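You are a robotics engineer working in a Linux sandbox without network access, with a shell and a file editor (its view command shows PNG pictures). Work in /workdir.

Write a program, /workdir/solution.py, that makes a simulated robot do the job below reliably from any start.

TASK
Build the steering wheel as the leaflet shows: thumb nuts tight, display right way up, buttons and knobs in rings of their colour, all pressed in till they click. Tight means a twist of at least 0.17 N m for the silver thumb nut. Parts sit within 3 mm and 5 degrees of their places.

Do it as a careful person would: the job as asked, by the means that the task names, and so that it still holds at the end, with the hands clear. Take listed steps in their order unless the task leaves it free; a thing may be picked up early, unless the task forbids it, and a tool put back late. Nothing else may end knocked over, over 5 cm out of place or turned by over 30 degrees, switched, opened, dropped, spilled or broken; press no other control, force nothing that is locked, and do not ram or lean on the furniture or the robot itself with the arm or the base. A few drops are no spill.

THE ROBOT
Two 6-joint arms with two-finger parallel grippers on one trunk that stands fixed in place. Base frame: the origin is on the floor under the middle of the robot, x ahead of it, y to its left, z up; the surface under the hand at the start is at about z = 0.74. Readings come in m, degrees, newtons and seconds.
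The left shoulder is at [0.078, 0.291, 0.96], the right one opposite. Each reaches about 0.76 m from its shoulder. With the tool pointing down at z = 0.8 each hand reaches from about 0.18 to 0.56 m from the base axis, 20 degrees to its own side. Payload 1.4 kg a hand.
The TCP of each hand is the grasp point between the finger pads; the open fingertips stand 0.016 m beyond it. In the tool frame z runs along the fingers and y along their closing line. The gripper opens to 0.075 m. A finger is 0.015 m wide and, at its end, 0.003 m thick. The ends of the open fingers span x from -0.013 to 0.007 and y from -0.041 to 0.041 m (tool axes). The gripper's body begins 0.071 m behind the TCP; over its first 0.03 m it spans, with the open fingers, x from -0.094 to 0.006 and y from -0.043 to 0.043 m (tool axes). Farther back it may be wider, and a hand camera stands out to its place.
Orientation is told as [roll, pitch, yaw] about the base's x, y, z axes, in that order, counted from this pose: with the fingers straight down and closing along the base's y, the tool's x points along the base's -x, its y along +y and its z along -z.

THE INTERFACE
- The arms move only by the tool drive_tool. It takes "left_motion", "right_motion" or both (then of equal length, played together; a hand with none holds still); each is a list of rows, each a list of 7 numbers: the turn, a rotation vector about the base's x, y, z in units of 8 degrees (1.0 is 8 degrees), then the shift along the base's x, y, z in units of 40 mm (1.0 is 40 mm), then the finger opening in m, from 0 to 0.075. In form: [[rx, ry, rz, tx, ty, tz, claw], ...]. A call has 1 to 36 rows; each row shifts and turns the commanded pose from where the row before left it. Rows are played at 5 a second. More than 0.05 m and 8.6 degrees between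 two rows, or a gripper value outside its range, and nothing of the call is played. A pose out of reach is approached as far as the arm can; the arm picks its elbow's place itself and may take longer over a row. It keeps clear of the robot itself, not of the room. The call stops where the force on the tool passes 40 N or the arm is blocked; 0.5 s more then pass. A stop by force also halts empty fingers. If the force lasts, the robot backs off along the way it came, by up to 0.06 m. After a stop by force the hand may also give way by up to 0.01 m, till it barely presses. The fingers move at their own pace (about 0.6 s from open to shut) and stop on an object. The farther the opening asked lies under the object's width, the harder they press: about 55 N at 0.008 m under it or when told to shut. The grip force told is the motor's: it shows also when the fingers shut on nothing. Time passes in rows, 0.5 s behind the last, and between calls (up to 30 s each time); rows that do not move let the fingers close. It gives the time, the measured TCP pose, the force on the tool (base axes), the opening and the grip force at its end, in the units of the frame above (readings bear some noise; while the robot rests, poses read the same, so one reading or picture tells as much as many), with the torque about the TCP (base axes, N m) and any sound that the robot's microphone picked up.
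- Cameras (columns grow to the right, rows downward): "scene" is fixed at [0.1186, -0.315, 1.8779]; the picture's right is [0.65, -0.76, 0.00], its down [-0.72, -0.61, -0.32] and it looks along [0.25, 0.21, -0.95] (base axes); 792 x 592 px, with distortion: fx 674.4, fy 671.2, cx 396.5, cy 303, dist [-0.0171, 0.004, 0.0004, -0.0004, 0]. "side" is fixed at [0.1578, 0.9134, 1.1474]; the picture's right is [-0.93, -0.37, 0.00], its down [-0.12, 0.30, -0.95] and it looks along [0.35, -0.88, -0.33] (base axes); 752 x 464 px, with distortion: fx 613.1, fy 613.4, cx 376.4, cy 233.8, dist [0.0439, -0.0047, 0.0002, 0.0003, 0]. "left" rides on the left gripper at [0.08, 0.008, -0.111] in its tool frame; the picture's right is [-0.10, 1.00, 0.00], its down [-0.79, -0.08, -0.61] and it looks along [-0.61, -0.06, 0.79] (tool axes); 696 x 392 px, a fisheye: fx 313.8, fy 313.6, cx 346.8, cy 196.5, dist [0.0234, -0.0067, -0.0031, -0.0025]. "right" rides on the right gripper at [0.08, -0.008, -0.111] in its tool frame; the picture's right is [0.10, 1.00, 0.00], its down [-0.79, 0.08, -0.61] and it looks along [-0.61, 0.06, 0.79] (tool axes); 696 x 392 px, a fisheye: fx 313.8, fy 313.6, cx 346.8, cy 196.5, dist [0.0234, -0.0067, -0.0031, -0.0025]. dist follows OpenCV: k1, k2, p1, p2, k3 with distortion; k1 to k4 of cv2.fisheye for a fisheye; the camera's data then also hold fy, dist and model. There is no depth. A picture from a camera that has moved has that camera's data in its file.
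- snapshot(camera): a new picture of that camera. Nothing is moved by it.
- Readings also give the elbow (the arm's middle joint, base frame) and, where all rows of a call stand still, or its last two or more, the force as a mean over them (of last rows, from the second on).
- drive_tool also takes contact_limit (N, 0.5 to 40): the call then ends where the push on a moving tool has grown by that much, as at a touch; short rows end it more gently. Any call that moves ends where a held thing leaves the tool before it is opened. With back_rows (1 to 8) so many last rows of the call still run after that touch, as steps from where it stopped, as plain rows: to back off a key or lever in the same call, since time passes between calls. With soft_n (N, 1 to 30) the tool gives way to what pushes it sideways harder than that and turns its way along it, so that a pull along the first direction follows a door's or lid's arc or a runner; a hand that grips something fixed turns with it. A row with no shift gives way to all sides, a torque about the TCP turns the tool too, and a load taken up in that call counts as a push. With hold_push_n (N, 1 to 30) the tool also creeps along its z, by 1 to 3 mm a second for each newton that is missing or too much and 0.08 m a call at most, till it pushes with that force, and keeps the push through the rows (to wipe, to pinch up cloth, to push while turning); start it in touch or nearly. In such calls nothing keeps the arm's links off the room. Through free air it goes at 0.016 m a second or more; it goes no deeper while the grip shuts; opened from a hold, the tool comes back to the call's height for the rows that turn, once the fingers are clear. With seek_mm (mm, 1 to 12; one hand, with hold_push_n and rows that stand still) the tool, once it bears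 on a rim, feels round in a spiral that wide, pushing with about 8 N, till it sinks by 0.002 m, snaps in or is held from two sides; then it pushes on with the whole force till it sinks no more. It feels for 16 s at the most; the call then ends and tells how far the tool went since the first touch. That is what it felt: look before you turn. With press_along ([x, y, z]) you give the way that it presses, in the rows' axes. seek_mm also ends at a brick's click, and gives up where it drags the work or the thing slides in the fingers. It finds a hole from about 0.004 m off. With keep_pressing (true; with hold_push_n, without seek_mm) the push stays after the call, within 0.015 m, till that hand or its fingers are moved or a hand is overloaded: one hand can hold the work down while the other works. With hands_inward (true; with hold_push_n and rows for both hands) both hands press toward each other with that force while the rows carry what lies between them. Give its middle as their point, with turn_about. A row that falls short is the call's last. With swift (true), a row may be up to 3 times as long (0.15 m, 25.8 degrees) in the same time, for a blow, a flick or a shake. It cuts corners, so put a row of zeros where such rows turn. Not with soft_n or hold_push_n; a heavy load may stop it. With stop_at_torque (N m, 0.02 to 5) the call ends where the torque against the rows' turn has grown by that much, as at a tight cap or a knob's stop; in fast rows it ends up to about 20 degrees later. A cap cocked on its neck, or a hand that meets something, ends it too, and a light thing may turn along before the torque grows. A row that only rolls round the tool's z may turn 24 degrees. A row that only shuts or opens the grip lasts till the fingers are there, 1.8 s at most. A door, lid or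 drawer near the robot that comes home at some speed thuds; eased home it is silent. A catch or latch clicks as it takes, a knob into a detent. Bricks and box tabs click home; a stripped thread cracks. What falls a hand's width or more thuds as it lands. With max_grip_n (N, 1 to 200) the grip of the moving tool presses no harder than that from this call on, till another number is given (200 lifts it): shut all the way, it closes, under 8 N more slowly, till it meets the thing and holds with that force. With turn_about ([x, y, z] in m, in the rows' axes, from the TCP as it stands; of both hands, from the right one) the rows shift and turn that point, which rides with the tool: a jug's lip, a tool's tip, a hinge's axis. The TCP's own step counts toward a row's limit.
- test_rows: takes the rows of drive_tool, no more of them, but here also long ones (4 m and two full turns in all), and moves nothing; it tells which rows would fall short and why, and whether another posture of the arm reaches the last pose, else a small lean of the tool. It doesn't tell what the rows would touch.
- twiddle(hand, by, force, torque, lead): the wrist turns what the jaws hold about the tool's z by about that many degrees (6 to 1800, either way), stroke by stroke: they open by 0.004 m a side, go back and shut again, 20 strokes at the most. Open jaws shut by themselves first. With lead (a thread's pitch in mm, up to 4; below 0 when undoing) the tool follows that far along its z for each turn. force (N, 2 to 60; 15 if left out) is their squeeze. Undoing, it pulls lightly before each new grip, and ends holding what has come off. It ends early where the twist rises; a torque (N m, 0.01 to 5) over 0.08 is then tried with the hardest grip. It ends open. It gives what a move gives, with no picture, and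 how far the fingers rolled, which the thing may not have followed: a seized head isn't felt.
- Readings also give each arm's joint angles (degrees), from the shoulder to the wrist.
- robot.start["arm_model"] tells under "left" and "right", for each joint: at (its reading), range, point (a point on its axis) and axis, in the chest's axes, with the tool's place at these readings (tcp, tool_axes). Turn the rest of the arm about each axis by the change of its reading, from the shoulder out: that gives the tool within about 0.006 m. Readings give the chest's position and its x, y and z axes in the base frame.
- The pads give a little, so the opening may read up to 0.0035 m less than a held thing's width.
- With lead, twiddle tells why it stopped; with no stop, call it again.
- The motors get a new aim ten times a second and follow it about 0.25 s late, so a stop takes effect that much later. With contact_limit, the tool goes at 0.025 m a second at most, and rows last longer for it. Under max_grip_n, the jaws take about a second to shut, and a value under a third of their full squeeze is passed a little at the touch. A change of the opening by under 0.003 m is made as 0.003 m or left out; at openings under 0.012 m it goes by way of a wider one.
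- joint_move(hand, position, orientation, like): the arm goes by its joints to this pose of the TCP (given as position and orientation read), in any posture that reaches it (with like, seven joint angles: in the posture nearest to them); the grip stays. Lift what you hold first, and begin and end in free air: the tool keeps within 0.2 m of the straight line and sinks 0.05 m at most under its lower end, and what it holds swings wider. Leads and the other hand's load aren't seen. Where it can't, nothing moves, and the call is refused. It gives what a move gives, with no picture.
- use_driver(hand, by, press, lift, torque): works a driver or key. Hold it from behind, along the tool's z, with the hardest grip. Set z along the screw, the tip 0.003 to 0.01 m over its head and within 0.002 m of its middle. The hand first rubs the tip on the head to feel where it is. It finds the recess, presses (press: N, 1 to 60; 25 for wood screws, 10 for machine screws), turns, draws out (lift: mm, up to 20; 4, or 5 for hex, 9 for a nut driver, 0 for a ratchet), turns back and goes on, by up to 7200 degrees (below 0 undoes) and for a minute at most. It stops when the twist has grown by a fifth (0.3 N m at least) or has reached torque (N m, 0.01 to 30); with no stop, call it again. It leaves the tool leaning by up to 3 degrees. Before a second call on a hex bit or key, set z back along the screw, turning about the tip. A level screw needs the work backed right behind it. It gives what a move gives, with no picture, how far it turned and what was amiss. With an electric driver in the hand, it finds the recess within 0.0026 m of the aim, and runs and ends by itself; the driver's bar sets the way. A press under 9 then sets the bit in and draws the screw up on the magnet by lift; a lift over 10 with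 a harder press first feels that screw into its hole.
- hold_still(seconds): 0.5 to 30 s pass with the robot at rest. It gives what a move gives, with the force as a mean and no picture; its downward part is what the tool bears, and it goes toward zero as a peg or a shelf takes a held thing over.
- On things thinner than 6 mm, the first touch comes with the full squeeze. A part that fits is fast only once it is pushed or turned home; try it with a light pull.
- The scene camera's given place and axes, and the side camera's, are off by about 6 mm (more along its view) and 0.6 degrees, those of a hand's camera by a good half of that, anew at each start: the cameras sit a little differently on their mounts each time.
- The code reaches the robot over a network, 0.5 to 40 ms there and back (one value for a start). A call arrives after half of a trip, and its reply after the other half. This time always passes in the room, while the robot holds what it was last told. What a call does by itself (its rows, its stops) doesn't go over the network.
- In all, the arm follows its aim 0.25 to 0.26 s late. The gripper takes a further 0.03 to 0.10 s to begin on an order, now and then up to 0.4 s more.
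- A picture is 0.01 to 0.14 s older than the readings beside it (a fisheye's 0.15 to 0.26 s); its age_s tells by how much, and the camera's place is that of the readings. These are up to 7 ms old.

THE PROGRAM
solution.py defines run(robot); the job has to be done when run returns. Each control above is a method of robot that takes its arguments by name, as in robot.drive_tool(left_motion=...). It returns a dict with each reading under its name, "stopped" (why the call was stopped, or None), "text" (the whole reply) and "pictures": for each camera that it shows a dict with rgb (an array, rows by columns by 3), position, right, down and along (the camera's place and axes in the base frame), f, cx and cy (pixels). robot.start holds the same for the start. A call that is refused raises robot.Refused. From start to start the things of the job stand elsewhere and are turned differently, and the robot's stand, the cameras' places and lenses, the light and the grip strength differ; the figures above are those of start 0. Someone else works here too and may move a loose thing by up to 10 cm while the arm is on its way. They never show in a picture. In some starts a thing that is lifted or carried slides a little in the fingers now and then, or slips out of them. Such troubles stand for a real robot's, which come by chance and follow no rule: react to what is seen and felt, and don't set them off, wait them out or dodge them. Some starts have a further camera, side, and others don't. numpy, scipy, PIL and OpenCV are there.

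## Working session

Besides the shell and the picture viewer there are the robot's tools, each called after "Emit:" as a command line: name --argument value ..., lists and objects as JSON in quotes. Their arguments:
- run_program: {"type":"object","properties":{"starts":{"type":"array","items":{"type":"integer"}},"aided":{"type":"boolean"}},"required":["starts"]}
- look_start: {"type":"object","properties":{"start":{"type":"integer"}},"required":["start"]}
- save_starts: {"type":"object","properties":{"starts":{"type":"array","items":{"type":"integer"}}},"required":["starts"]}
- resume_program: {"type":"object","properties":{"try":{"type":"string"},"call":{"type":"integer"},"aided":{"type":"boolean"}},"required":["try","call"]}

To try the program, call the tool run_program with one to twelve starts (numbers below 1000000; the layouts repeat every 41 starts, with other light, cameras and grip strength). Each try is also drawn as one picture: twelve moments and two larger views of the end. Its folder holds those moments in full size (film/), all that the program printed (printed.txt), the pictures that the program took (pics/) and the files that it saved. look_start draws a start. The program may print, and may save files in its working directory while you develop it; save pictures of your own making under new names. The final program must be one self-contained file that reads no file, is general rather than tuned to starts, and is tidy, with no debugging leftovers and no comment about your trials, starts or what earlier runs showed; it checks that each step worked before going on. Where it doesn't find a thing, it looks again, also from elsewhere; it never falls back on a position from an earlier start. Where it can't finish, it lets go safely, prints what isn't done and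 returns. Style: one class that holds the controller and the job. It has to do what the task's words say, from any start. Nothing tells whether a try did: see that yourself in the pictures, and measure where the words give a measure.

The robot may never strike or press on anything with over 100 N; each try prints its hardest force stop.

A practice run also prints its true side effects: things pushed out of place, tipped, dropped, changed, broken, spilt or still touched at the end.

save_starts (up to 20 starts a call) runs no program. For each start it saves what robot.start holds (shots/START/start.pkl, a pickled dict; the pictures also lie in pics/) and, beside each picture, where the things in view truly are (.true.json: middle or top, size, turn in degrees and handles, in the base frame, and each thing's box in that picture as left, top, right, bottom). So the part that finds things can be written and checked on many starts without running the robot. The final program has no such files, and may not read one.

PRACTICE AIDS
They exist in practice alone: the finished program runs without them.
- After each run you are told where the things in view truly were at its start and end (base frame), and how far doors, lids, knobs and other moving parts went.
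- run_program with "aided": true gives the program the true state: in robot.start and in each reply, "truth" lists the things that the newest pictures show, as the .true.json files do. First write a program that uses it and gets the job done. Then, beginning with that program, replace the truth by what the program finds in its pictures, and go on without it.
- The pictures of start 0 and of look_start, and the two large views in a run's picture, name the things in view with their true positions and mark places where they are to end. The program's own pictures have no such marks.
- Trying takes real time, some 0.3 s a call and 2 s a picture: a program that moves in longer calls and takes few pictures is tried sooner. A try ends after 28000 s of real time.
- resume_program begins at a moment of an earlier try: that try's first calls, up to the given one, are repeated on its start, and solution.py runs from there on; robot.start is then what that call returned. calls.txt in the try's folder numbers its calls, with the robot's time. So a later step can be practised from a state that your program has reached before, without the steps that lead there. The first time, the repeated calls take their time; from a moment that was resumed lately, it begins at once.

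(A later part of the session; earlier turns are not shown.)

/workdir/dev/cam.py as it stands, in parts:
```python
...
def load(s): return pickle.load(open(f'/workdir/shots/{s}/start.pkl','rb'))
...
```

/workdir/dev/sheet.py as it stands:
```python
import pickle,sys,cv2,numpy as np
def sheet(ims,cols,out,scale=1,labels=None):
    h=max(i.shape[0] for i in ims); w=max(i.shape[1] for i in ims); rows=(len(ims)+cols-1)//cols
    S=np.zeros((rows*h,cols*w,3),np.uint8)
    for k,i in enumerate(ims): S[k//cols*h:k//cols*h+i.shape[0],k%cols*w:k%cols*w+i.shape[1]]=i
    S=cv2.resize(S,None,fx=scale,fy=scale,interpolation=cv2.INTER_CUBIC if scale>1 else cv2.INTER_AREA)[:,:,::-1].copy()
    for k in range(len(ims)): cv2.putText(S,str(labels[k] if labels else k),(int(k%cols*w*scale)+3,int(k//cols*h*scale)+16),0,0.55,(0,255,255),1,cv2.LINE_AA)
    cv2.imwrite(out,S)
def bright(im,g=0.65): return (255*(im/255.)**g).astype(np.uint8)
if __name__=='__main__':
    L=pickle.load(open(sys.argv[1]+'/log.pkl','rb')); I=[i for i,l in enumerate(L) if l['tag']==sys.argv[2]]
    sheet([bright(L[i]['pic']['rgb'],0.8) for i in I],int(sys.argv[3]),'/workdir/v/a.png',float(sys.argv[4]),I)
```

```bash
cd /workdir; cat src/p3_vision.py; cat dev/core.py dev/ex.py dev/kin.py
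```

```text
# ---------------------------------------------------------------- pictures

def to_pixels(picture, points):
    """Pixels of points that are given in the camera's frame."""
    x, y, z = np.moveaxis(np.asarray(points, float), -1, 0)
    k = picture.get("dist", np.zeros(5))
    if picture.get("model") == "fisheye":
        radius = np.hypot(x, y) + 1e-12
        angle = np.minimum(np.arctan2(radius, z), 1.45)
        a2 = angle * angle
        scale = angle * (1 + a2 * (k[0] + a2 * (k[1] + a2 * (k[2] + a2 * k[3])))) / radius
        u, v = x * scale, y * scale
    else:
        a, b = x / np.maximum(z, 1e-3), y / np.maximum(z, 1e-3)
        r2 = np.minimum(a * a + b * b, 2.0)
        scale = 1 + r2 * (k[0] + r2 * (k[1] + r2 * k[4]))
        u = a * scale + 2 * k[2] * a * b + k[3] * (r2 + 2 * a * a)
        v = b * scale + k[2] * (r2 + 2 * b * b) + 2 * k[3] * a * b
    return np.stack([picture["f"] * u + picture["cx"], picture.get("fy", picture["f"]) * v + picture["cy"]], -1)


def told_camera(picture):
    return pose(picture["position"], np.array([picture["right"], picture["down"], picture["along"]], float).T)


def in_picture(picture, pixels, border=3):
    rows, columns = picture["rgb"].shape[:2]
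    u, v = pixels[..., 0], pixels[..., 1]
    inside = (u > border) & (v > border) & (u < columns - 1 - border) & (v < rows - 1 - border)
    if picture.get("model") == "fisheye":
        inside &= np.hypot(u - picture["cx"], v - picture["cy"]) < 0.485 * columns - border
    return inside


def sample(image, pixels):
    flat = pixels.reshape(pixels.shape[0], -1, 2).astype(np.float32)
    values = cv2.remap(image, flat[..., 0], flat[..., 1], cv2.INTER_LINEAR, borderMode=cv2.BORDER_REPLICATE)
    return values.reshape(pixels.shape[:-1] + image.shape[2:])


def along_loop(loop, spacing):
    """Evenly spaced points on a closed polygon, and their directions."""
    edges = np.roll(loop, -1, axis=0) - loop
    lengths = np.linalg.norm(edges, axis=1)
    ends = np.cumsum(lengths)
    count = max(int(ends[-1] / spacing), 8)
    run = (np.arange(count) + 0.5) * ends[-1] / count
    which = np.searchsorted(ends, run)
    directions = edges[which] / lengths[which, None]
    return loop[which] + directions * (run - ends[which] + lengths[which])[:, None], directions


def hidden(eye, points, planes, margin):
    """Which points lie behind the convex solid with these planes, grown by margin."""
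    room = margin - planes[:, :3] @ eye - planes[:, 3]
    slope = (points - eye) @ planes[:, :3].T
    with np.errstate(divide="ignore", invalid="ignore"):
        crossing = room / slope
    enter = np.where(slope < 0, crossing, 0.0).max(1)
    leave = np.where(slope >= 0, crossing, np.inf).min(1)
    distance = np.linalg.norm(points - eye, axis=1)
    return (enter < leave) & (enter < 1 - 2.5 * max(margin, 0) / distance)


def visible_edges(shape, eye):
    """Points on the edges of a shape that an eye (in its frame) sees: place, direction and contrast."""
    found = []
    for feature in shape:
        kind, corners = feature["kind"], feature["points"]
        if feature["contrast"] is None:
            continue
        spacing = np.linalg.norm(corners.mean(0) - eye) * feature["spacing"]
        if kind == "solid":
            look = unit(corners.mean(0) - eye)
            across = unit(np.cross(look, np.eye(3)[np.argmin(abs(look))]))
            rays = corners - eye
            flat = np.stack([rays @ across, rays @ np.cross(across, look)], 1) / np.maximum(rays @ look, 1e-3)[:, None]
            points, directions = along_loop(corners[ConvexHull(flat).vertices], spacing)
        else:
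            points, directions = along_loop(corners, spacing)
            if eye[2] < corners[0, 2]:
                continue
            if kind == "wall":
                facing = np.einsum("ij,ij->i", np.cross(directions, UP), eye - points) > 0
                points = points - np.outer(facing * feature["depth"], UP)
        keep = np.ones(len(points), bool)
        for other in shape:
            if other["kind"] == "solid" and other is not feature:
                keep &= ~hidden(eye, points, other["planes"], -0.4 * MM)
        found.append((points[keep], directions[keep], np.broadcast_to(feature["contrast"], (keep.sum(), 2, 3))))
    if not found:
        return np.zeros((0, 3)), np.zeros((0, 3)), np.zeros((0, 2, 3))
    return tuple(np.concatenate(column) for column in zip(*found))


def edge_table(view, shape, T, screens, reach):
    """Searches across each visible edge of a shape at pose T for steps of the expected contrast.

    Gives how each edge point moves across its edge with the pose (pixels), and the offsets and
    weights of the steps that were found.
    """
    picture, to_camera = view["picture"], inverse(view["camera"])
    eye = view["camera"][:3, 3]
    points, directions, contrast = visible_edges(shape, carry(inverse(T), eye))
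    points, directions = carry(T, points), directions @ T[:3, :3].T
    pixels = to_pixels(picture, carry(to_camera, points))
    keep = in_picture(picture, pixels, 4)
    for planes in itertools.chain(view["screens"], screens):
        keep &= ~hidden(eye, points, planes, 1.2 * MM)
    points, directions, contrast, pixels = points[keep], directions[keep], contrast[keep], pixels[keep]
    if len(points) < 6:
        return None
    rate = np.stack([to_pixels(picture, carry(to_camera, points + 1e-5 * axis)) - pixels for axis in np.eye(3)], 2) / 1e-5
    tangent = unit(np.einsum("ijk,ik->ij", rate, directions))
    outward = np.stack([-tangent[:, 1], tangent[:, 0]], 1)
    push = np.einsum("ij,ijk->ik", outward, rate)
    jacobian = np.hstack([push, np.cross(points - T[:3, 3], push)])
    run = np.arange(-reach - 2, reach + 3)
    spots = pixels[:, None] + run[None, :, None] * outward[:, None]
    colours = sum(sample(view["image"], spots + side * tangent[:, None]) for side in (-1.2, 0, 1.2)) / 3
    steepness = np.linalg.norm(colours[:, 2:] - colours[:, :-2], axis=2)
    before, here, after = steepness[:, :-2], steepness[:, 1:-1], steepness[:, 2:]
    peak = (here > before) & (here >= after) & in_picture(picture, spots[:, 2:-2], 2)
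    offsets = run[2:-2] + np.clip(0.5 * (before - after) / np.minimum(before - 2 * here + after, -1e-9), -0.5, 0.5)
    logs = np.log(colours ** (1 / GAMMA) + 0.04)
    strength = np.einsum("ijk,ilk->ijl", logs[:, :-4] - logs[:, 4:], contrast).max(2)
    weights = peak * np.clip(1.4 * strength - 0.4, 0, 1)
    return {"jacobian": jacobian, "offsets": offsets, "weights": weights, "points": points,
            "pixels": pixels, "outward": outward, "keep": keep}


def settle_edges(table, prior, lag, widths):
    """The pose step that lays the edges on their likeliest steps, in ever narrower windows."""
    jacobian, step = table["jacobian"], np.zeros(6)
    for width in widths:
        misses = table["offsets"] - (jacobian @ step)[:, None]
        belief = table["weights"] * np.exp(-0.5 * (misses / width) ** 2)
        total = belief.sum(1)
        trust = total / (total + 0.15)
        aims = (belief * table["offsets"]).sum(1) / (total + 1e-9)
        weight = trust / max(width, 1.0) ** 2
        information = jacobian.T @ (jacobian * weight[:, None])
        step = np.linalg.solve(information + prior, jacobian.T @ (weight * aims) + prior @ lag)
    return step, information, trust


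def fit_shape(view, shape, T, spread, screens=(), reach=8, start=None):
    """Fits a shape to a picture; T is where it is expected, and spread the covariance of that.

    Gives the pose, what the picture tells of it, and the share of the edge points that were found.
    """
    prior = np.linalg.inv(spread)
    fitted = T if start is None else start
    for span in (reach, max(reach // 2, 3), 3):
        table = edge_table(view, shape, fitted, screens, span)
        if table is None:
            return {"pose": T, "information": np.zeros((6, 6)), "share": 0.0, "count": 0}
        widths = np.geomspace(max(span / 2.5, 0.8), 0.8, 6)
        step, information, trust = settle_edges(table, prior, step_between(fitted, T), widths)
        fitted = nudge(fitted, step)
    return {"pose": fitted, "information": information, "share": float(trust.mean() / 0.85), "count": len(trust)}


GAMMA = 1.0


def make_view(picture, camera, screens=()):
    """A picture with its camera's pose and the solids that stand in its way."""
    image = (np.asarray(picture["rgb"], np.float32) / 255) ** GAMMA
    return {"picture": picture, "camera": camera, "screens": list(screens), "image": cv2.GaussianBlur(image, (0, 0), 0.6)}
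import pickle,sys
for f in ('p1_geom','p2_prims','p3_vision'): exec(compile(open(f'/workdir/src/{f}.py').read(),f,'exec'))
from sheet import sheet,bright
DOWN=np.diag([-1.,1.,-1.])
def read(r,h): return pose(r[h+'_position'],Rotation.from_euler('xyz',r[h+'_orientation'],degrees=True).as_matrix()@DOWN)
def gripper(w,g=0.0):
    S=[]
    for s in (1,-1):
        h=w*500
        P=[(7,0,16),(-4,0,16),(7,2.5,16),(-4,2.5,16),(7,0,-62),(7,30,-62),(-75,0,-62),(-75,28,-62)]
        S.append(solid([(x,s*(y+h),z) for x,y,z in P]))
    S.append(prism(rectangle(-94,12,-70,70),-90,-56))
    return S
def hview(l,camera=None):
    p=l['pic']; C=told_camera(p); U,_,V=np.linalg.svd(C[:3,:3]); C[:3,:3]=U@V
    if l['cam'] not in HANDS: return make_view(p,C)
    T=read(l['read'],l['cam'])
    if camera is not None: T=camera@inverse(C)@T; C=camera
    return make_view(p,C,screens_of(gripper(l['read'][l['cam']+'_grip_width']),T))
def draw(view,shape,T,screens=(),k=2,im=None,crop=False):
    if im is None: im=cv2.resize(bright(view['picture']['rgb'],.8),None,fx=k,fy=k,interpolation=cv2.INTER_CUBIC)
    t=edge_table(view,shape,T,screens,3)
    if t is None: return im
    ok=(t['weights']*np.exp(-.5*(t['offsets']/.8)**2)).sum(1)>.2
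    for p,o in zip(t['pixels'],ok): cv2.circle(im,tuple(np.round(((p+.5)*k-.5)*8).astype(int)),8,(0,255,0) if o else (255,0,255),-1,cv2.LINE_AA,3)
    if crop:
        c=(t['pixels'].min(0)+t['pixels'].max(0))/2*k; im=cv2.getRectSubPix(im,(crop,crop),tuple(map(float,c)))
    return im
def cov(*s): 
    s=np.array(s,float); return np.diag(np.r_[s[:3]*MM,np.radians(s[3:])]**2)
def learn(build,par,free,obs,iters=4,spread=None,verbose=True,wide=0):
    """obs: list of [view, T_expected, T_fit]; joint refinement of the dimensions"""
    for it in range(iters):
        shape=build(par); alt=[build({**par,k:par[k]+1e-4}) for k in free]
        H=np.eye(len(free))*0.05; g=np.zeros(len(free)); rs=[]
        for o in obs:
            view,T0,T=o[:3]; sp=spread if len(o)<4 else o[3]
            w=max(1.0,(wide or 1.8)*(1-it/max(iters-3,1)))
            t=edge_table(view,shape,T,(),int(2.5*w+2))
            if t is None: continue
            T=o[2]=nudge(T,settle_edges(t,np.linalg.inv(sp),step_between(T,T0),[w]*4)[0])
            t=edge_table(view,shape,T,(),int(2.5*w+2))
            if t is None: continue
            b=t['weights']*np.exp(-.5*(t['offsets']/w)**2); tot=b.sum(1); tr=tot/(tot+.15); r=(b*t['offsets']).sum(1)/(tot+1e-9)
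            eye=carry(inverse(T),view['camera'][:3,3]); P0=visible_edges(shape,eye)[0]; Jp=np.zeros((len(r),len(free)))
            for j,a in enumerate(alt):
                P1=visible_edges(a,eye)[0]
                if P1.shape!=P0.shape: continue
                d=(P1-P0)[t['keep']]@T[:3,:3].T/1e-4; d[np.linalg.norm(d,axis=1)>0.02]=0
                Jp[:,j]=(d*t['jacobian'][:,:3]).sum(1)
            J=t['jacobian']; pri=np.linalg.inv(sp); A=J.T@(J*tr[:,None])+pri; B=J.T@(Jp*tr[:,None]); ga=J.T@(tr*r)+pri@step_between(T,T0)
            H+=Jp.T@(Jp*tr[:,None])-B.T@np.linalg.solve(A,B); g+=Jp.T@(tr*r)-B.T@np.linalg.solve(A,ga); rs.append((np.sqrt((tr*r*r).sum()/tr.sum()),tr.mean()/.85))
        d=np.linalg.solve(H,g)
        for k,x in zip(free,d): par[k]+=x
    if verbose:
        print('rms,share',np.round(np.mean(rs,0),3),'min share',np.round(np.min(rs,0)[1],2)); sd=np.sqrt(np.diag(np.linalg.inv(H)))
        print(' '.join(f'{k}={par[k]:.2f}({s:.2f})' for k,s in zip(free,sd)))
    return par
import sys; sys.path.insert(0,'/workdir/dev')
from kin import *
import pickle
class Ex:
    def __init__(s,robot):
        s.r=robot; s.last=robot.start; s.cmd={h:read(s.last,h) for h in('left','right')}; s.g={h:s.last[h+'_grip_width'] for h in s.cmd}; s.log=[]; s.quiet=False
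        s.g={h:min(max(v,0),0.075) for h,v in s.g.items()}
    def rows(s,h,T,g=None,step=0.04,ang=7.5,A=None):
        A=s.cmd[h] if A is None else A; w=Rot.from_matrix(T[:3,:3]@A[:3,:3].T).as_rotvec(degrees=True); d=T[:3,3]-A[:3,3]
        n=int(max(1,np.ceil(np.linalg.norm(w)/ang),np.ceil(np.linalg.norm(d)/step)))
        if g is not None: s.g[h]=g
        return [[*map(float,w/8/n),*map(float,d/0.04/n),float(s.g[h])]]*n
    def go(s,h,T,g=None,step=0.04,ang=7.5,settle=2,**kw):
        rows=s.rows(h,T,g,step,ang)+[[0,0,0,0,0,0,float(s.g[h])]]*settle
        for i in range(0,len(rows),36):
            s.last=s.r.drive_tool(**{h+'_motion':rows[i:i+36]},**kw)
            if s.last['stopped']: break
        s.cmd[h]=T.copy(); M=read(s.last,h)
        e=(M[:3,3]-T[:3,3])*1000; w=Rot.from_matrix(M[:3,:3]@T[:3,:3].T).as_rotvec(degrees=True)
        if not s.quiet: print(h,np.round(T[:3,3],3),'err',np.round(e,1),np.round(w,1),'q',s.last[h+'_joint angles'],'F',s.last[h+'_contact_force'],'slack %.3f'%ik(h,T)[1],s.last['stopped'] or '', [v for k,v in s.last.items() if 'short' in k or 'sound' in k or 'note' in k] or '')
        if s.last['stopped'] or np.linalg.norm(e)>15 or np.linalg.norm(w)>3.5: s.cmd[h]=M
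        return s.last
    def snap(s,c,tag=''):
        r=s.r.snapshot(camera=c); p=r['pictures'][c]
        s.log.append(dict(tag=tag,cam=c,pic=p,read={k:v for k,v in s.last.items() if k not in('pictures','text','truth')},truth=r.get('truth')))
        return p
    def save(s): pickle.dump(s.log,open('log.pkl','wb'))
import numpy as np
from scipy.spatial.transform import Rotation as Rot
DOWN=np.diag([-1.,1.,-1.])
def rot(v): return Rot.from_rotvec(v).as_matrix()
def rx(a): return rot([np.radians(a),0,0])
def ry(a): return rot([0,np.radians(a),0])
def rz(a): return rot([0,0,np.radians(a)])
def pose(R,p):
    T=np.eye(4); T[:3,:3]=R; T[:3,3]=p; return T
def tool(yaw,pitch,roll=0): return rz(yaw)@ry(-pitch)@rx(roll)@DOWN
def read(r,h):
    return pose(Rot.from_euler('xyz',r[h+'_orientation'],degrees=True).as_matrix()@DOWN,r[h+'_position'])
def ik(h,T):
    s=1 if h=='left' else -1
    R=T[:3,:3]; z=R[:,2]
    W=T[:3,3]-0.1663*z-0.044*R[:,0]-[0.06,0.3*s,0.96]
    az=np.arctan2(W[1],W[0]); Rl=rz(-np.degrees(az))@R; z=Rl[:,2]
    side=np.arcsin(np.clip(z[1],-1,1)); pit=np.arctan2(-z[2],z[0])
    u=np.hypot(W[0],W[1])-0.02-0.074*np.cos(pit); v=W[2]+0.074*np.sin(pit)
    d=np.hypot(u,v); a,b=0.264,np.hypot(.245,.06)
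    c=np.clip((d*d-a*a-b*b)/(2*a*b),-1,1); bend=np.arccos(c)
    q2=np.arctan2(u,v)-np.arctan2(b*np.sin(bend),a+b*np.cos(bend))
    q4=bend+np.arctan2(.06,.245)
    q5=pit-q2-(q4-np.pi/2)
    M=(rot([0,pit,0])@rot([0,0,side])).T@Rl
    roll=np.arctan2(M[2,1],M[1,1])
    return np.degrees([-s*az,q2,q4,q5,np.pi/2+s*side,-s*roll]),a+b-d
if __name__=='__main__':
    from cam import load
    for s in (0,1,5):
        d=load(s)
        for h in ('left','right'): print(ik(h,read(d,h)),d[h+'_joint angles'])
```

```bash
cd /workdir; cat dev/lj3.py dev/lw.py dev/lw2.py dev/cal2.py dev/sheet.py dev/cam.py dev/tab.py; cat solution.py
```

```text
from core import *
import lw
L=lw.L; L6=lw.L6
par,Ts=pickle.load(open('jig.pkl','rb'))
for k in 'hw y0 y1 bz lw l0 l1 dr dz hr px py pr pz'.split(): par[k]*=.98
par.update(sx=27,sy=10,sb=-26,sr=2.8,sz=80,wx=-306,wy=25,wa=-14,wz=26)
W=[]
for n,x,y,ro,ri in [('red',-98,62,11.25,7.4),('green',98,62,11.25,7.4),('yellow',-65,72,11.25,7.4),('orange',65,72,11.25,7.4),('white',-62,36,11.25,7.4),('blue',62,36,11.25,7.4),('purple',-54,-36,14.5,10.9),('gold',54,-36,14.5,10.9)]:
    W+=[mark(circle(x,y,ro,40),0,np.array(lw.CT[n])),mark(circle(x,y,ri,40),0,-np.array(lw.CT[n]))]
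W.append(wall(mirrored([[39.4, -61.8], [74.8, -62.0], [88.6, -63.2], [100.5, -65.7], [110.5, -67.4], [119.8, -63.4], [128.0, -56.7], [130.3, -44.9], [130.9, -9.3], [130.2, 28.2], [128.1, 52.1], [121.5, 66.7], [112.2, 80.4], [97.2, 85.7], [78.8, 89.1], [39.4, 89.7]]),-4,0,lw.DARK))
ANY=np.array([(1.5,1.5,1.5),(-1.5,-1.5,-1.5)]); SIL=np.array([(.8,.8,1.2),(-7,0,7)])
def wheelT(p): return shift(p['wx']*MM,p['wy']*MM,p['wz']*MM)@spin('z',p['wa'])
def jig(p):
    S=[wall(rectangle(-p['hw'],p['hw'],p['y0'],p['y1']),0,p['bz'],np.array([-2.2,0,1.2])),
       mark(rectangle(p['lx']-p['lw'],p['lx']+p['lw'],p['l0'],p['l1']),p['bz'],np.array([1.6,.4,-.6])),
       prism(circle(0,0,p['dr'],48),p['dz']-p['dt'],p['dz'],SIL),
       prism(circle(0,0,p['hr'],24),p['bz'],p['dz']-p['dt'],np.array([1.5,0,-1.5]))]
    for s in (1,-1):
        S.append(prism(circle(s*p['px'],p['py'],p['pr'],20),p['bz'],p['pz'],np.array([(1.5,1,0),(-5,0,6)])))
    for x,y in((p['sx'],p['sy']),(-p['sx'],p['sy']),(0,p['sb'])): S.append(prism(circle(x,y,p['sr'],12),p['dz'],p['sz'],ANY,.006))
    return S
def build(p): return jig(p)+moved_shape(wheelT(p),W)
T0=shift(.487,-.043,.74)@spin('z',-90); sp=cov(15,15,8,3,3,4)
if __name__=='__main__':
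  LL=[L[i] for i in (17,18,19,20,27,28,29,30,31,32,33,0,1,21)]+L6[7:18]
  obs=[[hview(l),T0,T] for l,T in zip(LL,Ts)]
  for o in obs: o[2]=fit_shape(o[0],jig(par),T0,sp,reach=8,start=o[2])['pose']
  Tw=pickle.load(open('wheel.pkl','rb'))[1]
  for i,j in((0,10),(2,11),(11,0)):
    t=fit_shape(obs[i][0],W,Tw[j],sp)['pose']; r=inverse(obs[i][2])@t; print(r[:3,3]*1e3,heading(r[:,0]))
    if i==0: par.update(wx=r[0,3]*1e3,wy=r[1,3]*1e3,wa=heading(r[:,0]))
  free=[k for k in par if k not in 'sx sy sb cx c0 c1 cr cz wz'.split()]
  learn(build,par,free,obs,14,sp,wide=3)
  learn(build,par,free+['sx','sy','sb'],obs,5,sp,wide=1)
  for o in obs: print((step_between(T0,o[2])*[1e3,1e3,1e3,57.3,57.3,57.3]).round(1),end=' ')
  sheet([draw(obs[i][0],build(par),obs[i][2],k=2,im=None)[100:500,400:1000] for i in (1,3,7,9,18,24)],3,'../v/b.png',1)
  pickle.dump((par,[o[2] for o in obs]),open('jig3.pkl','wb'))
from core import *
L=pickle.load(open('../runs/007_start0/log.pkl','rb')); L6=pickle.load(open('../runs/006_start0/log.pkl','rb'))
OUT=np.array([(40,-62),(76,-62.5),(90,-64.5),(102,-67.3),(112,-68),(121,-64),(128,-57),(131,-46),(131,-10),(130.5,28),(128,52),(123,67),(113,80),(99,87.5),(80,89.7),(40,90)],float)
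SLOT=np.array([(81,12),(81.5,-35),(84,-40.5),(88,-42.5),(96,-42.5),(100,-40),(102.5,-35),(102.5,12),(100,17),(96,19),(88,19),(84,17)],float)
def normals(P):
    t=np.roll(P,-1,0)-np.roll(P,1,0); return unit(np.stack([t[:,1],-t[:,0]],1))
NO=normals(mirrored(OUT))[:len(OUT)]; NS=normals(SLOT)
par=dict(rx=99.5,ry=62,yx=65.7,yy=72.5,wx=63,wy=36,kx=54.6,ky=-37,bo=11.5,bi=7,ko=14.7,ki=11.3,th=4)
par.update({f'o{i}':0 for i in range(len(OUT))}); par.update({f's{i}':0 for i in range(len(SLOT))})
DARK=np.array([-.7,-.7,-.7])
CT=dict(red=(2,0,0),yellow=(.9,.9,0),white=(.5,.5,.5),orange=(1.4,0,0),blue=(0,0,2),green=(0,2,0),purple=(1,0,1.5),gold=(.9,.9,0))
def outl(p): return OUT+NO*np.array([p[f'o{i}'] for i in range(len(OUT))])[:,None], SLOT+NS*np.array([p[f's{i}'] for i in range(len(SLOT))])[:,None]
def build(p):
    o,s=outl(p)
    S=[wall(mirrored(o),-p['th'],0,DARK),mark(s,0,-DARK),mark((s*[-1,1])[::-1],0,-DARK)]
    for n,x,y,ro,ri in [('red',-p['rx'],p['ry'],'bo','bi'),('green',p['rx'],p['ry'],'bo','bi'),('yellow',-p['yx'],p['yy'],'bo','bi'),('orange',p['yx'],p['yy'],'bo','bi'),('white',-p['wx'],p['wy'],'bo','bi'),('blue',p['wx'],p['wy'],'bo','bi'),('purple',-p['kx'],p['ky'],'ko','ki'),('gold',p['kx'],p['ky'],'ko','ki')]:
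        S.append(mark(circle(x,y,p[ro],40),0,np.array(CT[n]))); S.append(mark(circle(x,y,p[ri],40),0,-np.array(CT[n])))
    return S
T0=shift(.522,.268,.766)@spin('z',-104)@shift(0,-0.011,0)
sp=cov(8,8,4,2,2,3)
if __name__=='__main__':
  obs=[]
  for l in L[:10]+[L[17],L[19]]+L6[7:12]:
    v=hview(l); f=fit_shape(v,build(par),T0,sp,reach=16); print(round(f['share'],2),f['count'],(step_between(T0,f['pose'])*[1e3,1e3,1e3,57.3,57.3,57.3]).round(1))
    if f['share']>.4: obs.append([v,T0,f['pose']])
  learn(build,par,[k for k in par if k!='rx'],obs,6,sp)
  o,s=outl(par); print(o.round(1).tolist(),s.round(1).tolist())
  sheet([draw(o[0],build(par),o[2],k=1) for o in obs[:6]],3,'../v/a.png',.9)
  pickle.dump((par,[o[2] for o in obs]),open('wheel.pkl','wb'))
from lw import *
import lw
par,Ts=pickle.load(open('wheel.pkl','rb'))
o,s=outl(par); lw.OUT[:]=o*.985+[0,.5]; lw.SLOT[:]=s*.985+[0,.5]
for k in par:
    if k[0] in 'os' and k[1].isdigit(): par[k]=0
par.update(rx=98,ry=62,yx=65,yy=72,wx=62,wy=36,kx=54,ky=-36,sx=27,sy=9,sb=-27,sr=3.4,dx=25,dy=61,dr=3,gx=115,g1=9,g2=-31,gr=3,kr=4.5,br=6)
def b2(p):
    S=build(p); 
    for i in (1,2): S[i]['contrast']=S[i]['contrast']*2.5
    H=[(p['sx'],p['sy'],'sr'),(-p['sx'],p['sy'],'sr'),(0,p['sb'],'sr'),(p['dx'],p['dy'],'dr'),(-p['dx'],p['dy'],'dr')]
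    for x,y,r in H: S.append(mark(circle(x,y,p[r],20),0,DARK*3,.006))
    for x in (1,-1):
        for y in('g1','g2'): S.append(mark(circle(x*p['gx'],p[y],p['gr'],20),0,np.array([4,0,-4]),.006))
        S.append(mark(circle(x*p['kx'],p['ky'],p['kr'],20),0,np.array([3,0,-4]),.006))
    return S
obs=[[hview(l),T0,T] for l,T in zip(L[:10]+[L[17],L[19]],Ts)]
learn(b2,par,[k for k in par if k not in('rx','ry','yx','yy','wx','wy','kx','ky','br')],obs,6,sp)
o,s=outl(par); print(o.round(1).tolist(),s.round(1).tolist())
for o in obs: print((step_between(T0,o[2])*[1e3,1e3,1e3,57.3,57.3,57.3]).round(1))
# mean rectified picture
from cam import proj
acc=[];res=.25
A=np.arange(0,140,res);B=np.arange(95,-75,-res)
for v,_,T in obs[:7]:
  for sg in (1,-1):
    X=np.stack([*np.meshgrid(sg*A,B),np.zeros((len(B),len(A)))],-1)*MM; W=carry(T,X); uv=to_pixels(v['picture'],carry(inverse(v['camera']),W))
    ok=in_picture(v['picture'],uv)
    for pl in v['screens']: ok&=~hidden(v['camera'][:3,3],W.reshape(-1,3),pl,.003).reshape(ok.shape)
    im=sample(v['picture']['rgb'],uv).astype(float); im[~ok]=np.nan; acc.append(im)
m=bright(np.nan_to_num(np.nanmean(acc,0)),.6).copy()
for x in range(0,140,10):
    for y in range(-70,95,10): cv2.circle(m,(int(x/res),int((95-y)/res)),1,(255,0,0),-1)
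sheet([m],1,'../v/a.png',1.5)
from core import *
import kin
from scipy.optimize import least_squares
out=pickle.load(open('cal.pkl','rb'))
def chain(q,sg):
    """q: az, q2, q4, q5, side, roll in rad (base-sense)"""
    T=shift(.06,.3*sg,.96); F=[]
    for off,ax,a in(((0,0,0),2,q[0]),((.02,0,0),1,q[1]),((0,0,.264),1,q[2]-np.pi/2),((.245,0,.06),1,q[3]),((.074,0,0),2,q[4]),((0,0,0),0,q[5])):
        T=T@pose(off,turn(np.eye(3)[ax]*a)); F.append((T[:3,3].copy(),T[:3,ax].copy(),T.copy()))
    return T@pose((.1663,0,-.044),[[0,0,1],[0,1,0],[-1,0,0]]),F
def angles(h,T):
    s=1 if h=='left' else -1; q=np.radians(kin.ik(h,T)[0]); return np.array([-s*q[0],q[1],q[2],q[3],s*(q[4]-np.pi/2),-s*q[5]])
def torques(F):
    M=[(1,(0,0,.13),1.3),(2,(.12,0,.05),1.0),(3,(.05,0,.04),.45),(4,(.01,0,0),.35),(5,(.08,0,-.005),.7)]
    return np.array([sum(np.cross(carry(F[k][2],c)-o,[0,0,-9.81*m])@a for k,c,m in M if k>=j) for j,(o,a,_) in enumerate(F)])
if __name__=='__main__':
 np.set_printoptions(precision=2,suppress=True,linewidth=200)
 for run in out:
  data={}
  for h in HANDS:
    O=[o for o in out[run] if o['h']==h]; sg=1 if h=='left' else -1
    mount=np.mean([inverse(read(o['read'],h))@o['C'] for o in O],0); U,_,V=np.linalg.svd(mount[:3,:3]); mount[:3,:3]=U@V
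    for o in O: o['q']=angles(h,o['C']@inverse(mount)); o['tau']=torques(chain(o['q'],sg)[1])
    data[h]=(O,mount,sg)
  J0=out[run][0]['J']
  for mode in ('off','sag','lash'):
   for h in HANDS:
    O,mount,sg=data[h]
    def res(x,raw=False):
        Jw=shift(J0[0,3]+x[24]*MM,J0[1,3]+x[25]*MM,.74)@spin('z',-90); R=[]
        for o in O:
            if o['tag']!='rand': continue
            dq=x[:6]+(mode!='off')*x[6:12]*o['tau']+(mode=='lash')*x[12:18]*np.tanh(o['tau']/.05)
            C=chain(o['q']+np.radians(dq),sg)[0]@nudge(mount,np.r_[x[18:21]*MM,np.radians(x[21:24])])
            R.append(step_between(Jw,C@inverse(o['C'])@o['J'])*[1e3,1e3,1e3,57.3,57.3,57.3])
        R=np.array(R)
        if raw: return R
        return np.r_[(R/[.5,.5,.6,.2,.2,.1]).ravel(),x[:6]/2,x[6:12]/1,x[12:18]/.5,x[18:21]/3,x[21:24]/.4]
    r=least_squares(res,np.zeros(26),loss='soft_l1'); x=r.x
    print(run,mode,h,'med|r|',np.median(abs(res(x,True)),0)*1.48,'\n   off',x[:6],'sag',x[6:12],'lash',x[12:18],'mount',x[18:24],'J',J0[:2,3]*1e3+x[24:])
 print(mount.round(4), np.array([o['tau'] for o in O]).std(0),np.array([o['tau'] for o in O]).mean(0))
import pickle,sys,cv2,numpy as np
def sheet(ims,cols,out,scale=1,labels=None):
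    h=max(i.shape[0] for i in ims); w=max(i.shape[1] for i in ims); rows=(len(ims)+cols-1)//cols
    S=np.zeros((rows*h,cols*w,3),np.uint8)
    for k,i in enumerate(ims): S[k//cols*h:k//cols*h+i.shape[0],k%cols*w:k%cols*w+i.shape[1]]=i
    S=cv2.resize(S,None,fx=scale,fy=scale,interpolation=cv2.INTER_CUBIC if scale>1 else cv2.INTER_AREA)[:,:,::-1].copy()
    for k in range(len(ims)): cv2.putText(S,str(labels[k] if labels else k),(int(k%cols*w*scale)+3,int(k//cols*h*scale)+16),0,0.55,(0,255,255),1,cv2.LINE_AA)
    cv2.imwrite(out,S)
def bright(im,g=0.65): return (255*(im/255.)**g).astype(np.uint8)
if __name__=='__main__':
    L=pickle.load(open(sys.argv[1]+'/log.pkl','rb')); I=[i for i,l in enumerate(L) if l['tag']==sys.argv[2]]
    sheet([bright(L[i]['pic']['rgb'],0.8) for i in I],int(sys.argv[3]),'/workdir/v/a.png',float(sys.argv[4]),I)
import numpy as np, cv2, pickle, json
def load(s): return pickle.load(open(f'/workdir/shots/{s}/start.pkl','rb'))
def loadpic(path):
    p=json.load(open(path.replace('.png','.json')))
    p={k:(np.array(v) if isinstance(v,list) else v) for k,v in p.items()}
    p['rgb']=cv2.imread(path)[:,:,::-1].copy()
    return p
def proj(p,X):
    X=np.asarray(X,float); sh=X.shape[:-1]
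    R=np.array([p['right'],p['down'],p['along']])
    c=(X.reshape(-1,3)-p['position'])@R.T
    d=p['dist']
    if p['model']=='fisheye':
        r=np.hypot(c[:,0],c[:,1])+1e-12; th=np.arctan2(r,c[:,2]); t2=th*th
        td=th*(1+t2*(d[0]+t2*(d[1]+t2*(d[2]+t2*d[3]))))
        x=c[:,0]/r*td; y=c[:,1]/r*td
    else:
        a=c[:,0]/c[:,2]; b=c[:,1]/c[:,2]; r2=a*a+b*b
        k=1+r2*(d[0]+r2*(d[1]+r2*d[4]))
        x=a*k+2*d[2]*a*b+d[3]*(r2+2*a*a); y=b*k+d[2]*(r2+2*b*b)+2*d[3]*a*b
    return np.stack([p['f']*x+p['cx'],p['fy']*y+p['cy']],-1).reshape(sh+(2,))
def ortho(p,z,x0,x1,y0,y1,res):
    xs=np.arange(x1,x0,-res); ys=np.arange(y1,y0,-res)
    X=np.stack(list(np.meshgrid(xs,ys,indexing='ij'))+[np.full((len(xs),len(ys)),z)],-1)
    uv=proj(p,X).astype(np.float32)
    return cv2.remap(p['rgb'],uv[...,0],uv[...,1],cv2.INTER_CUBIC)
import json,glob,collections,numpy as np
def truth(s):
    T={}
    for f in sorted(glob.glob(f'/workdir/shots/{s}/pics/*.true.json')):
        for t in json.load(open(f))['things']:
            T[(t['name'],tuple(t.get('centre',t.get('top',[0]))))]=t
    return list(T.values())
if __name__=='__main__':
    A=collections.defaultdict(list)
    for s in range(40):
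        for t in truth(s): A[t['name']].append((s,t))
    for n,l in A.items():
        c=np.array([t['centre'] for s,t in l])
        print(n,len(l),l[0][1]['size'],'x',c[:,0].min(),c[:,0].max(),'y',c[:,1].min(),c[:,1].max(),'z',sorted(set(c[:,2])),'tilt',collections.Counter(t['tilt'] for s,t in l), set(k for s,t in l for k in t))
    for n in ['steering wheel plate','shift paddle bar','dash display']:
        print(n,[(s,t['centre'][:2],t['yaw']) for s,t in A[n]])
import sys; sys.path.insert(0,'/workdir/dev')
from ex import *
def run(robot):
    e=Ex(robot); e.quiet=True; rng=np.random.default_rng(1)
    J=np.array([0.46,-0.04,0.77]) if abs(robot.start['left_position'][1]-0.156)<0.002 else np.array([0.48,0.045,0.77])
    for h,o in(('left','right'),('right','left')):
        sg=1 if h=='left' else -1
        e.go(o,pose(tool(0,0),[0.28,-sg*0.45,0.97]))
        e.go(h,pose(tool(0,10),[0.38,sg*0.1,0.92]))
        n=0
        while n<36:
            R=tool(rng.uniform(-110,110),rng.uniform(-35,45),rng.uniform(-10,10)*(n%2))
            look=R@[-0.61,0,0.79]; cam=J+rng.uniform(-.05,.05,3)*[1,1,0]-look*rng.uniform(.17,.3)
            T=pose(R,cam-R@[0.08,0,-0.111]); q,sl=ik(h,T)
            pts=np.array([(0,.04,.016),(0,-.04,.016),(.1,0,-.11),(-.1,.07,-.055),(-.1,-.07,-.055)])@R.T+T[:3,3]
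            if sl<0.012 or abs(q[3])>82 or abs(q[5])>110 or pts[:,2].min()<0.86 or pts[:,0].max()>0.62 or pts[:,0].min()<0.2: continue
            n+=1
            e.go(h,T,settle=3); e.snap(h,'rand')
            if n%12==0:
                for d in np.r_[np.eye(6),-np.eye(6)][[0,6,1,7,2,8,3,9,4,10,5,11]]:
                    e.go(h,pose(rot(d[3:]*0.12)@R,T[:3,3]+d[:3]*0.015),settle=0); e.go(h,T,settle=3); e.snap(h,'rep')
        e.go(h,pose(tool(0,10),[0.38,sg*0.1,0.92]))
    e.save()
```

View /workdir/start0/pics/000_scene.png

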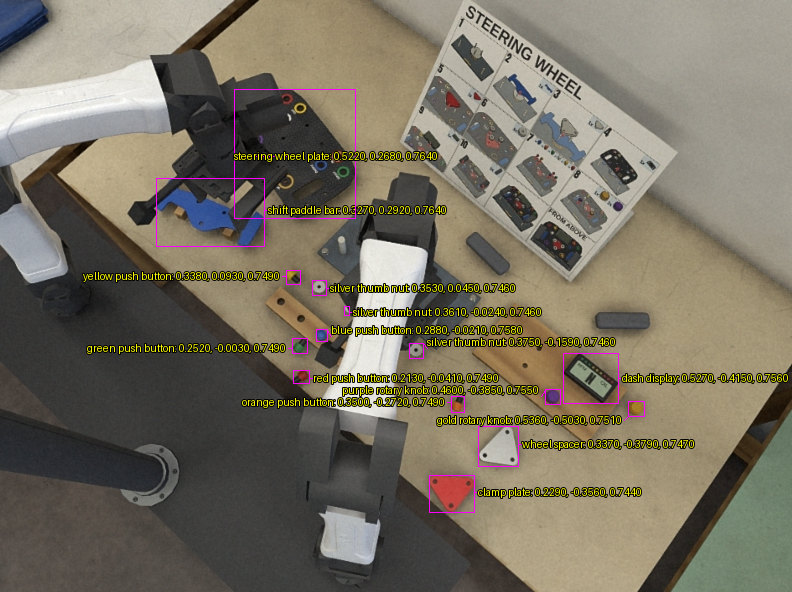

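```bash
cd /workdir/dev; python -c "
from core import *
L=pickle.load(open('../runs/007_start0/log.pkl','rb'))
I=[10,12,21,23,25,34,36,42,44,47,51,54]
sheet([bright(L[i]['pic']['rgb'],.8) for i in I],3,'../v/a.png',.95,I)
for t in L[0]['truth'] or []: print(t)
"; cat ../shots/0/pics/*scene.true.json | head -c 3500
```

```text
{'name': 'shift paddle bar', 'centre': [0.327, 0.292, 0.764], 'size': [0.196, 0.076, 0.004], 'yaw': -74.0, 'tilt': 0, 'foot_top_z': [0.762, 0.766]}
{'name': 'wheel spacer', 'centre': [0.337, -0.379, 0.747], 'size': [0.073, 0.055, 0.014], 'yaw': -5.0, 'tilt': 0, 'foot_top_z': [0.74, 0.754]}
{'name': 'steering wheel plate', 'centre': [0.522, 0.268, 0.764], 'size': [0.262, 0.158, 0.004], 'yaw': -104.0, 'tilt': 0, 'foot_top_z': [0.762, 0.766]}
{'name': 'clamp plate', 'centre': [0.229, -0.356, 0.744], 'size': [0.073, 0.055, 0.008], 'yaw': -53.0, 'tilt': 0, 'foot_top_z': [0.74, 0.748]}
{'name': 'silver thumb nut', 'centre': [0.353, 0.045, 0.746], 'size': [0.023, 0.023, 0.013], 'yaw': 146.0, 'tilt': 0, 'foot_top_z': [0.74, 0.753]}
{'name': 'silver thumb nut', 'centre': [0.361, -0.024, 0.746], 'size': [0.023, 0.023, 0.013], 'yaw': -61.0, 'tilt': 0, 'foot_top_z': [0.74, 0.753]}
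{'name': 'silver thumb nut', 'centre': [0.375, -0.159, 0.746], 'size': [0.023, 0.023, 0.013], 'yaw': -78.0, 'tilt': 0, 'foot_top_z': [0.74, 0.753]}
{'name': 'red push button', 'centre': [0.213, -0.041, 0.749], 'size': [0.018, 0.018, 0.025], 'yaw': 163.0, 'tilt': 73, 'foot_top_z': [0.736, 0.761]}
{'name': 'yellow push button', 'centre': [0.338, 0.093, 0.749], 'size': [0.018, 0.018, 0.025], 'yaw': -95.0, 'tilt': 90, 'foot_top_z': [0.74, 0.758]}
{'name': 'white push button', 'centre': [0.343, -0.082, 0.749], 'size': [0.018, 0.018, 0.025], 'yaw': -3.0, 'tilt': 90, 'foot_top_z': [0.74, 0.758]}
{'name': 'green push button', 'centre': [0.252, -0.003, 0.749], 'size': [0.018, 0.018, 0.025], 'yaw': 5.0, 'tilt': 90, 'foot_top_z': [0.74, 0.758]}
{'name': 'orange push button', 'centre': [0.35, -0.272, 0.749], 'size': [0.018, 0.018, 0.025], 'yaw': 16.0, 'tilt': 90, 'foot_top_z': [0.74, 0.758]}
{'name': 'blue push button', 'centre': [0.288, -0.021, 0.758], 'size': [0.018, 0.018, 0.025], 'yaw': -90.0, 'tilt': 0, 'foot_top_z': [0.746, 0.771]}
{'name': 'purple rotary knob', 'centre': [0.46, -0.385, 0.755], 'size': [0.023, 0.023, 0.022], 'yaw': -90.0, 'tilt': 0, 'foot_top_z': [0.744, 0.766]}
{'name': 'gold rotary knob', 'centre': [0.536, -0.503, 0.751], 'size': [0.023, 0.023, 0.022], 'yaw': -2.0, 'tilt': 0, 'foot_top_z': [0.74, 0.762]}
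{'name': 'dash display', 'centre': [0.527, -0.415, 0.756], 'size': [0.082, 0.044, 0.024], 'yaw': -90.0, 'tilt': 0, 'foot_top_z': [0.744, 0.768]}
{"time_s": 0.0, "things": [{"name": "shift paddle bar", "centre": [0.327, 0.292, 0.764], "size": [0.196, 0.076, 0.004], "yaw": -74.0, "tilt": 0, "foot_top_z": [0.762, 0.766], "box": [156, 178, 264, 246]}, {"name": "wheel spacer", "centre": [0.337, -0.379, 0.747], "size": [0.073, 0.055, 0.014], "yaw": -5.0, "tilt": 0, "foot_top_z": [0.74, 0.754], "box": [478, 426, 518, 466]}, {"name": "steering wheel plate", "centre": [0.522, 0.268, 0.764], "size": [0.262, 0.158, 0.004], "yaw": -104.0, "tilt": 0, "foot_top_z": [0.762, 0.766], "box": [234, 89, 355, 218]}, {"name": "clamp plate", "centre": [0.229, -0.356, 0.744], "size": [0.073, 0.055, 0.008], "yaw": -53.0, "tilt": 0, "foot_top_z": [0.74, 0.748], "box": [429, 475, 474, 512]}, {"name": "silver thumb nut", "centre": [0.353, 0.045, 0.746], "size": [0.023, 0.023, 0.013], "yaw": 146.0, "tilt": 0, "foot_top_z": [0.74, 0.753], "box": [312, 280, 326, 295]}, {"name": "silver thumb nut", "centre": [0.361, -0.024, 0.746], "size": [0.023, 0.023, 0.013], "yaw": -61.0, "tilt": 0, "foot_top_z": [0.74, 0.753], "box": [344, 306, 349, 315]}, {"name": "silver thumb nut", "centre": [0.375, -0.159, 0.746], "size": [0.023, 0.023, 0.013], "yaw": -78.0, "tilt": 0, "foot_top_z": [0.74, 0.753], "box": [409, 343, 423, 358]}, {"name": "red push button", "centre": [0.213, -0.041, 0.749], "size": [0.018, 0.018, 0.025], "yaw": 163.0, "tilt": 73, "foot_top_z": [0.736, 0.761], "box": [293, 370, 309, 383]}, {"name": "yellow push button", "centre": [0.338, 0.093, 0.749], "size": [0.018, 0.018, 0.025], "yaw": -95.0, "tilt": 90, "foot_top_z": [0.74, 0.758], "box": [286, 270, 300, 284]}, {"name": "white push button", "centre":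 [0.343, -0.082, 0.749], "size": [0.018, 0.018, 0.025], "yaw": -3.0, "tilt": 90, "foot_top_z": [0.74, 0.758]}, {"name": "green push button", "centre": [0.252, -0.003, 0.749], "size": [0.018, 0.018, 0.025], "yaw": 5.0, "tilt": 90, "foot_top_z": [0.74, 0.758], "box": [292, 338, 307, 353]}, {"name": "orange push button", "centre": [0.35, -0.272, 0.749], "size": [0.018, 0.018, 0.025], "yaw": 16.0, "tilt": 90, "foot_top_z": [0.74, 0.758], "box": [451, 396, 464, 412]}, {"name": "blue push button", "centre": [0.288, -0.021, 0.758], "size": [0.018, 0.018, 0.025], "yaw": -90.0, "tilt": 0, "foot_top_z": [0.746, 0.771], "box": [316, 329, 327, 341]}, {"name": "purple rotary knob", "centre": [0.46, -0.385, 0.755], "size": [0.023, 0.023, 0.022], "yaw": -90.0, "tilt": 0, "foot_top_z": [0.744, 0.766], "box": [545, 389, 560, 404]}, {"name": "gold rotary knob", "centre": [0.536, -0.503, 0.751], "size": [0.023, 0.023, 0.022], "yaw": -2.0, "tilt": 0, "foot_top_z": [0.74, 0.762], "box": [628, 401, 644, 416]}, {"name": "dash display", "centre": [0.527, -0.415, 0.756], "size": [0.082, 0.044, 0.024], "yaw": -90.0, "tilt": 0, "foot_top_z": [0.744, 0.768], "box": [563, 353, 618, 403]}]}
```

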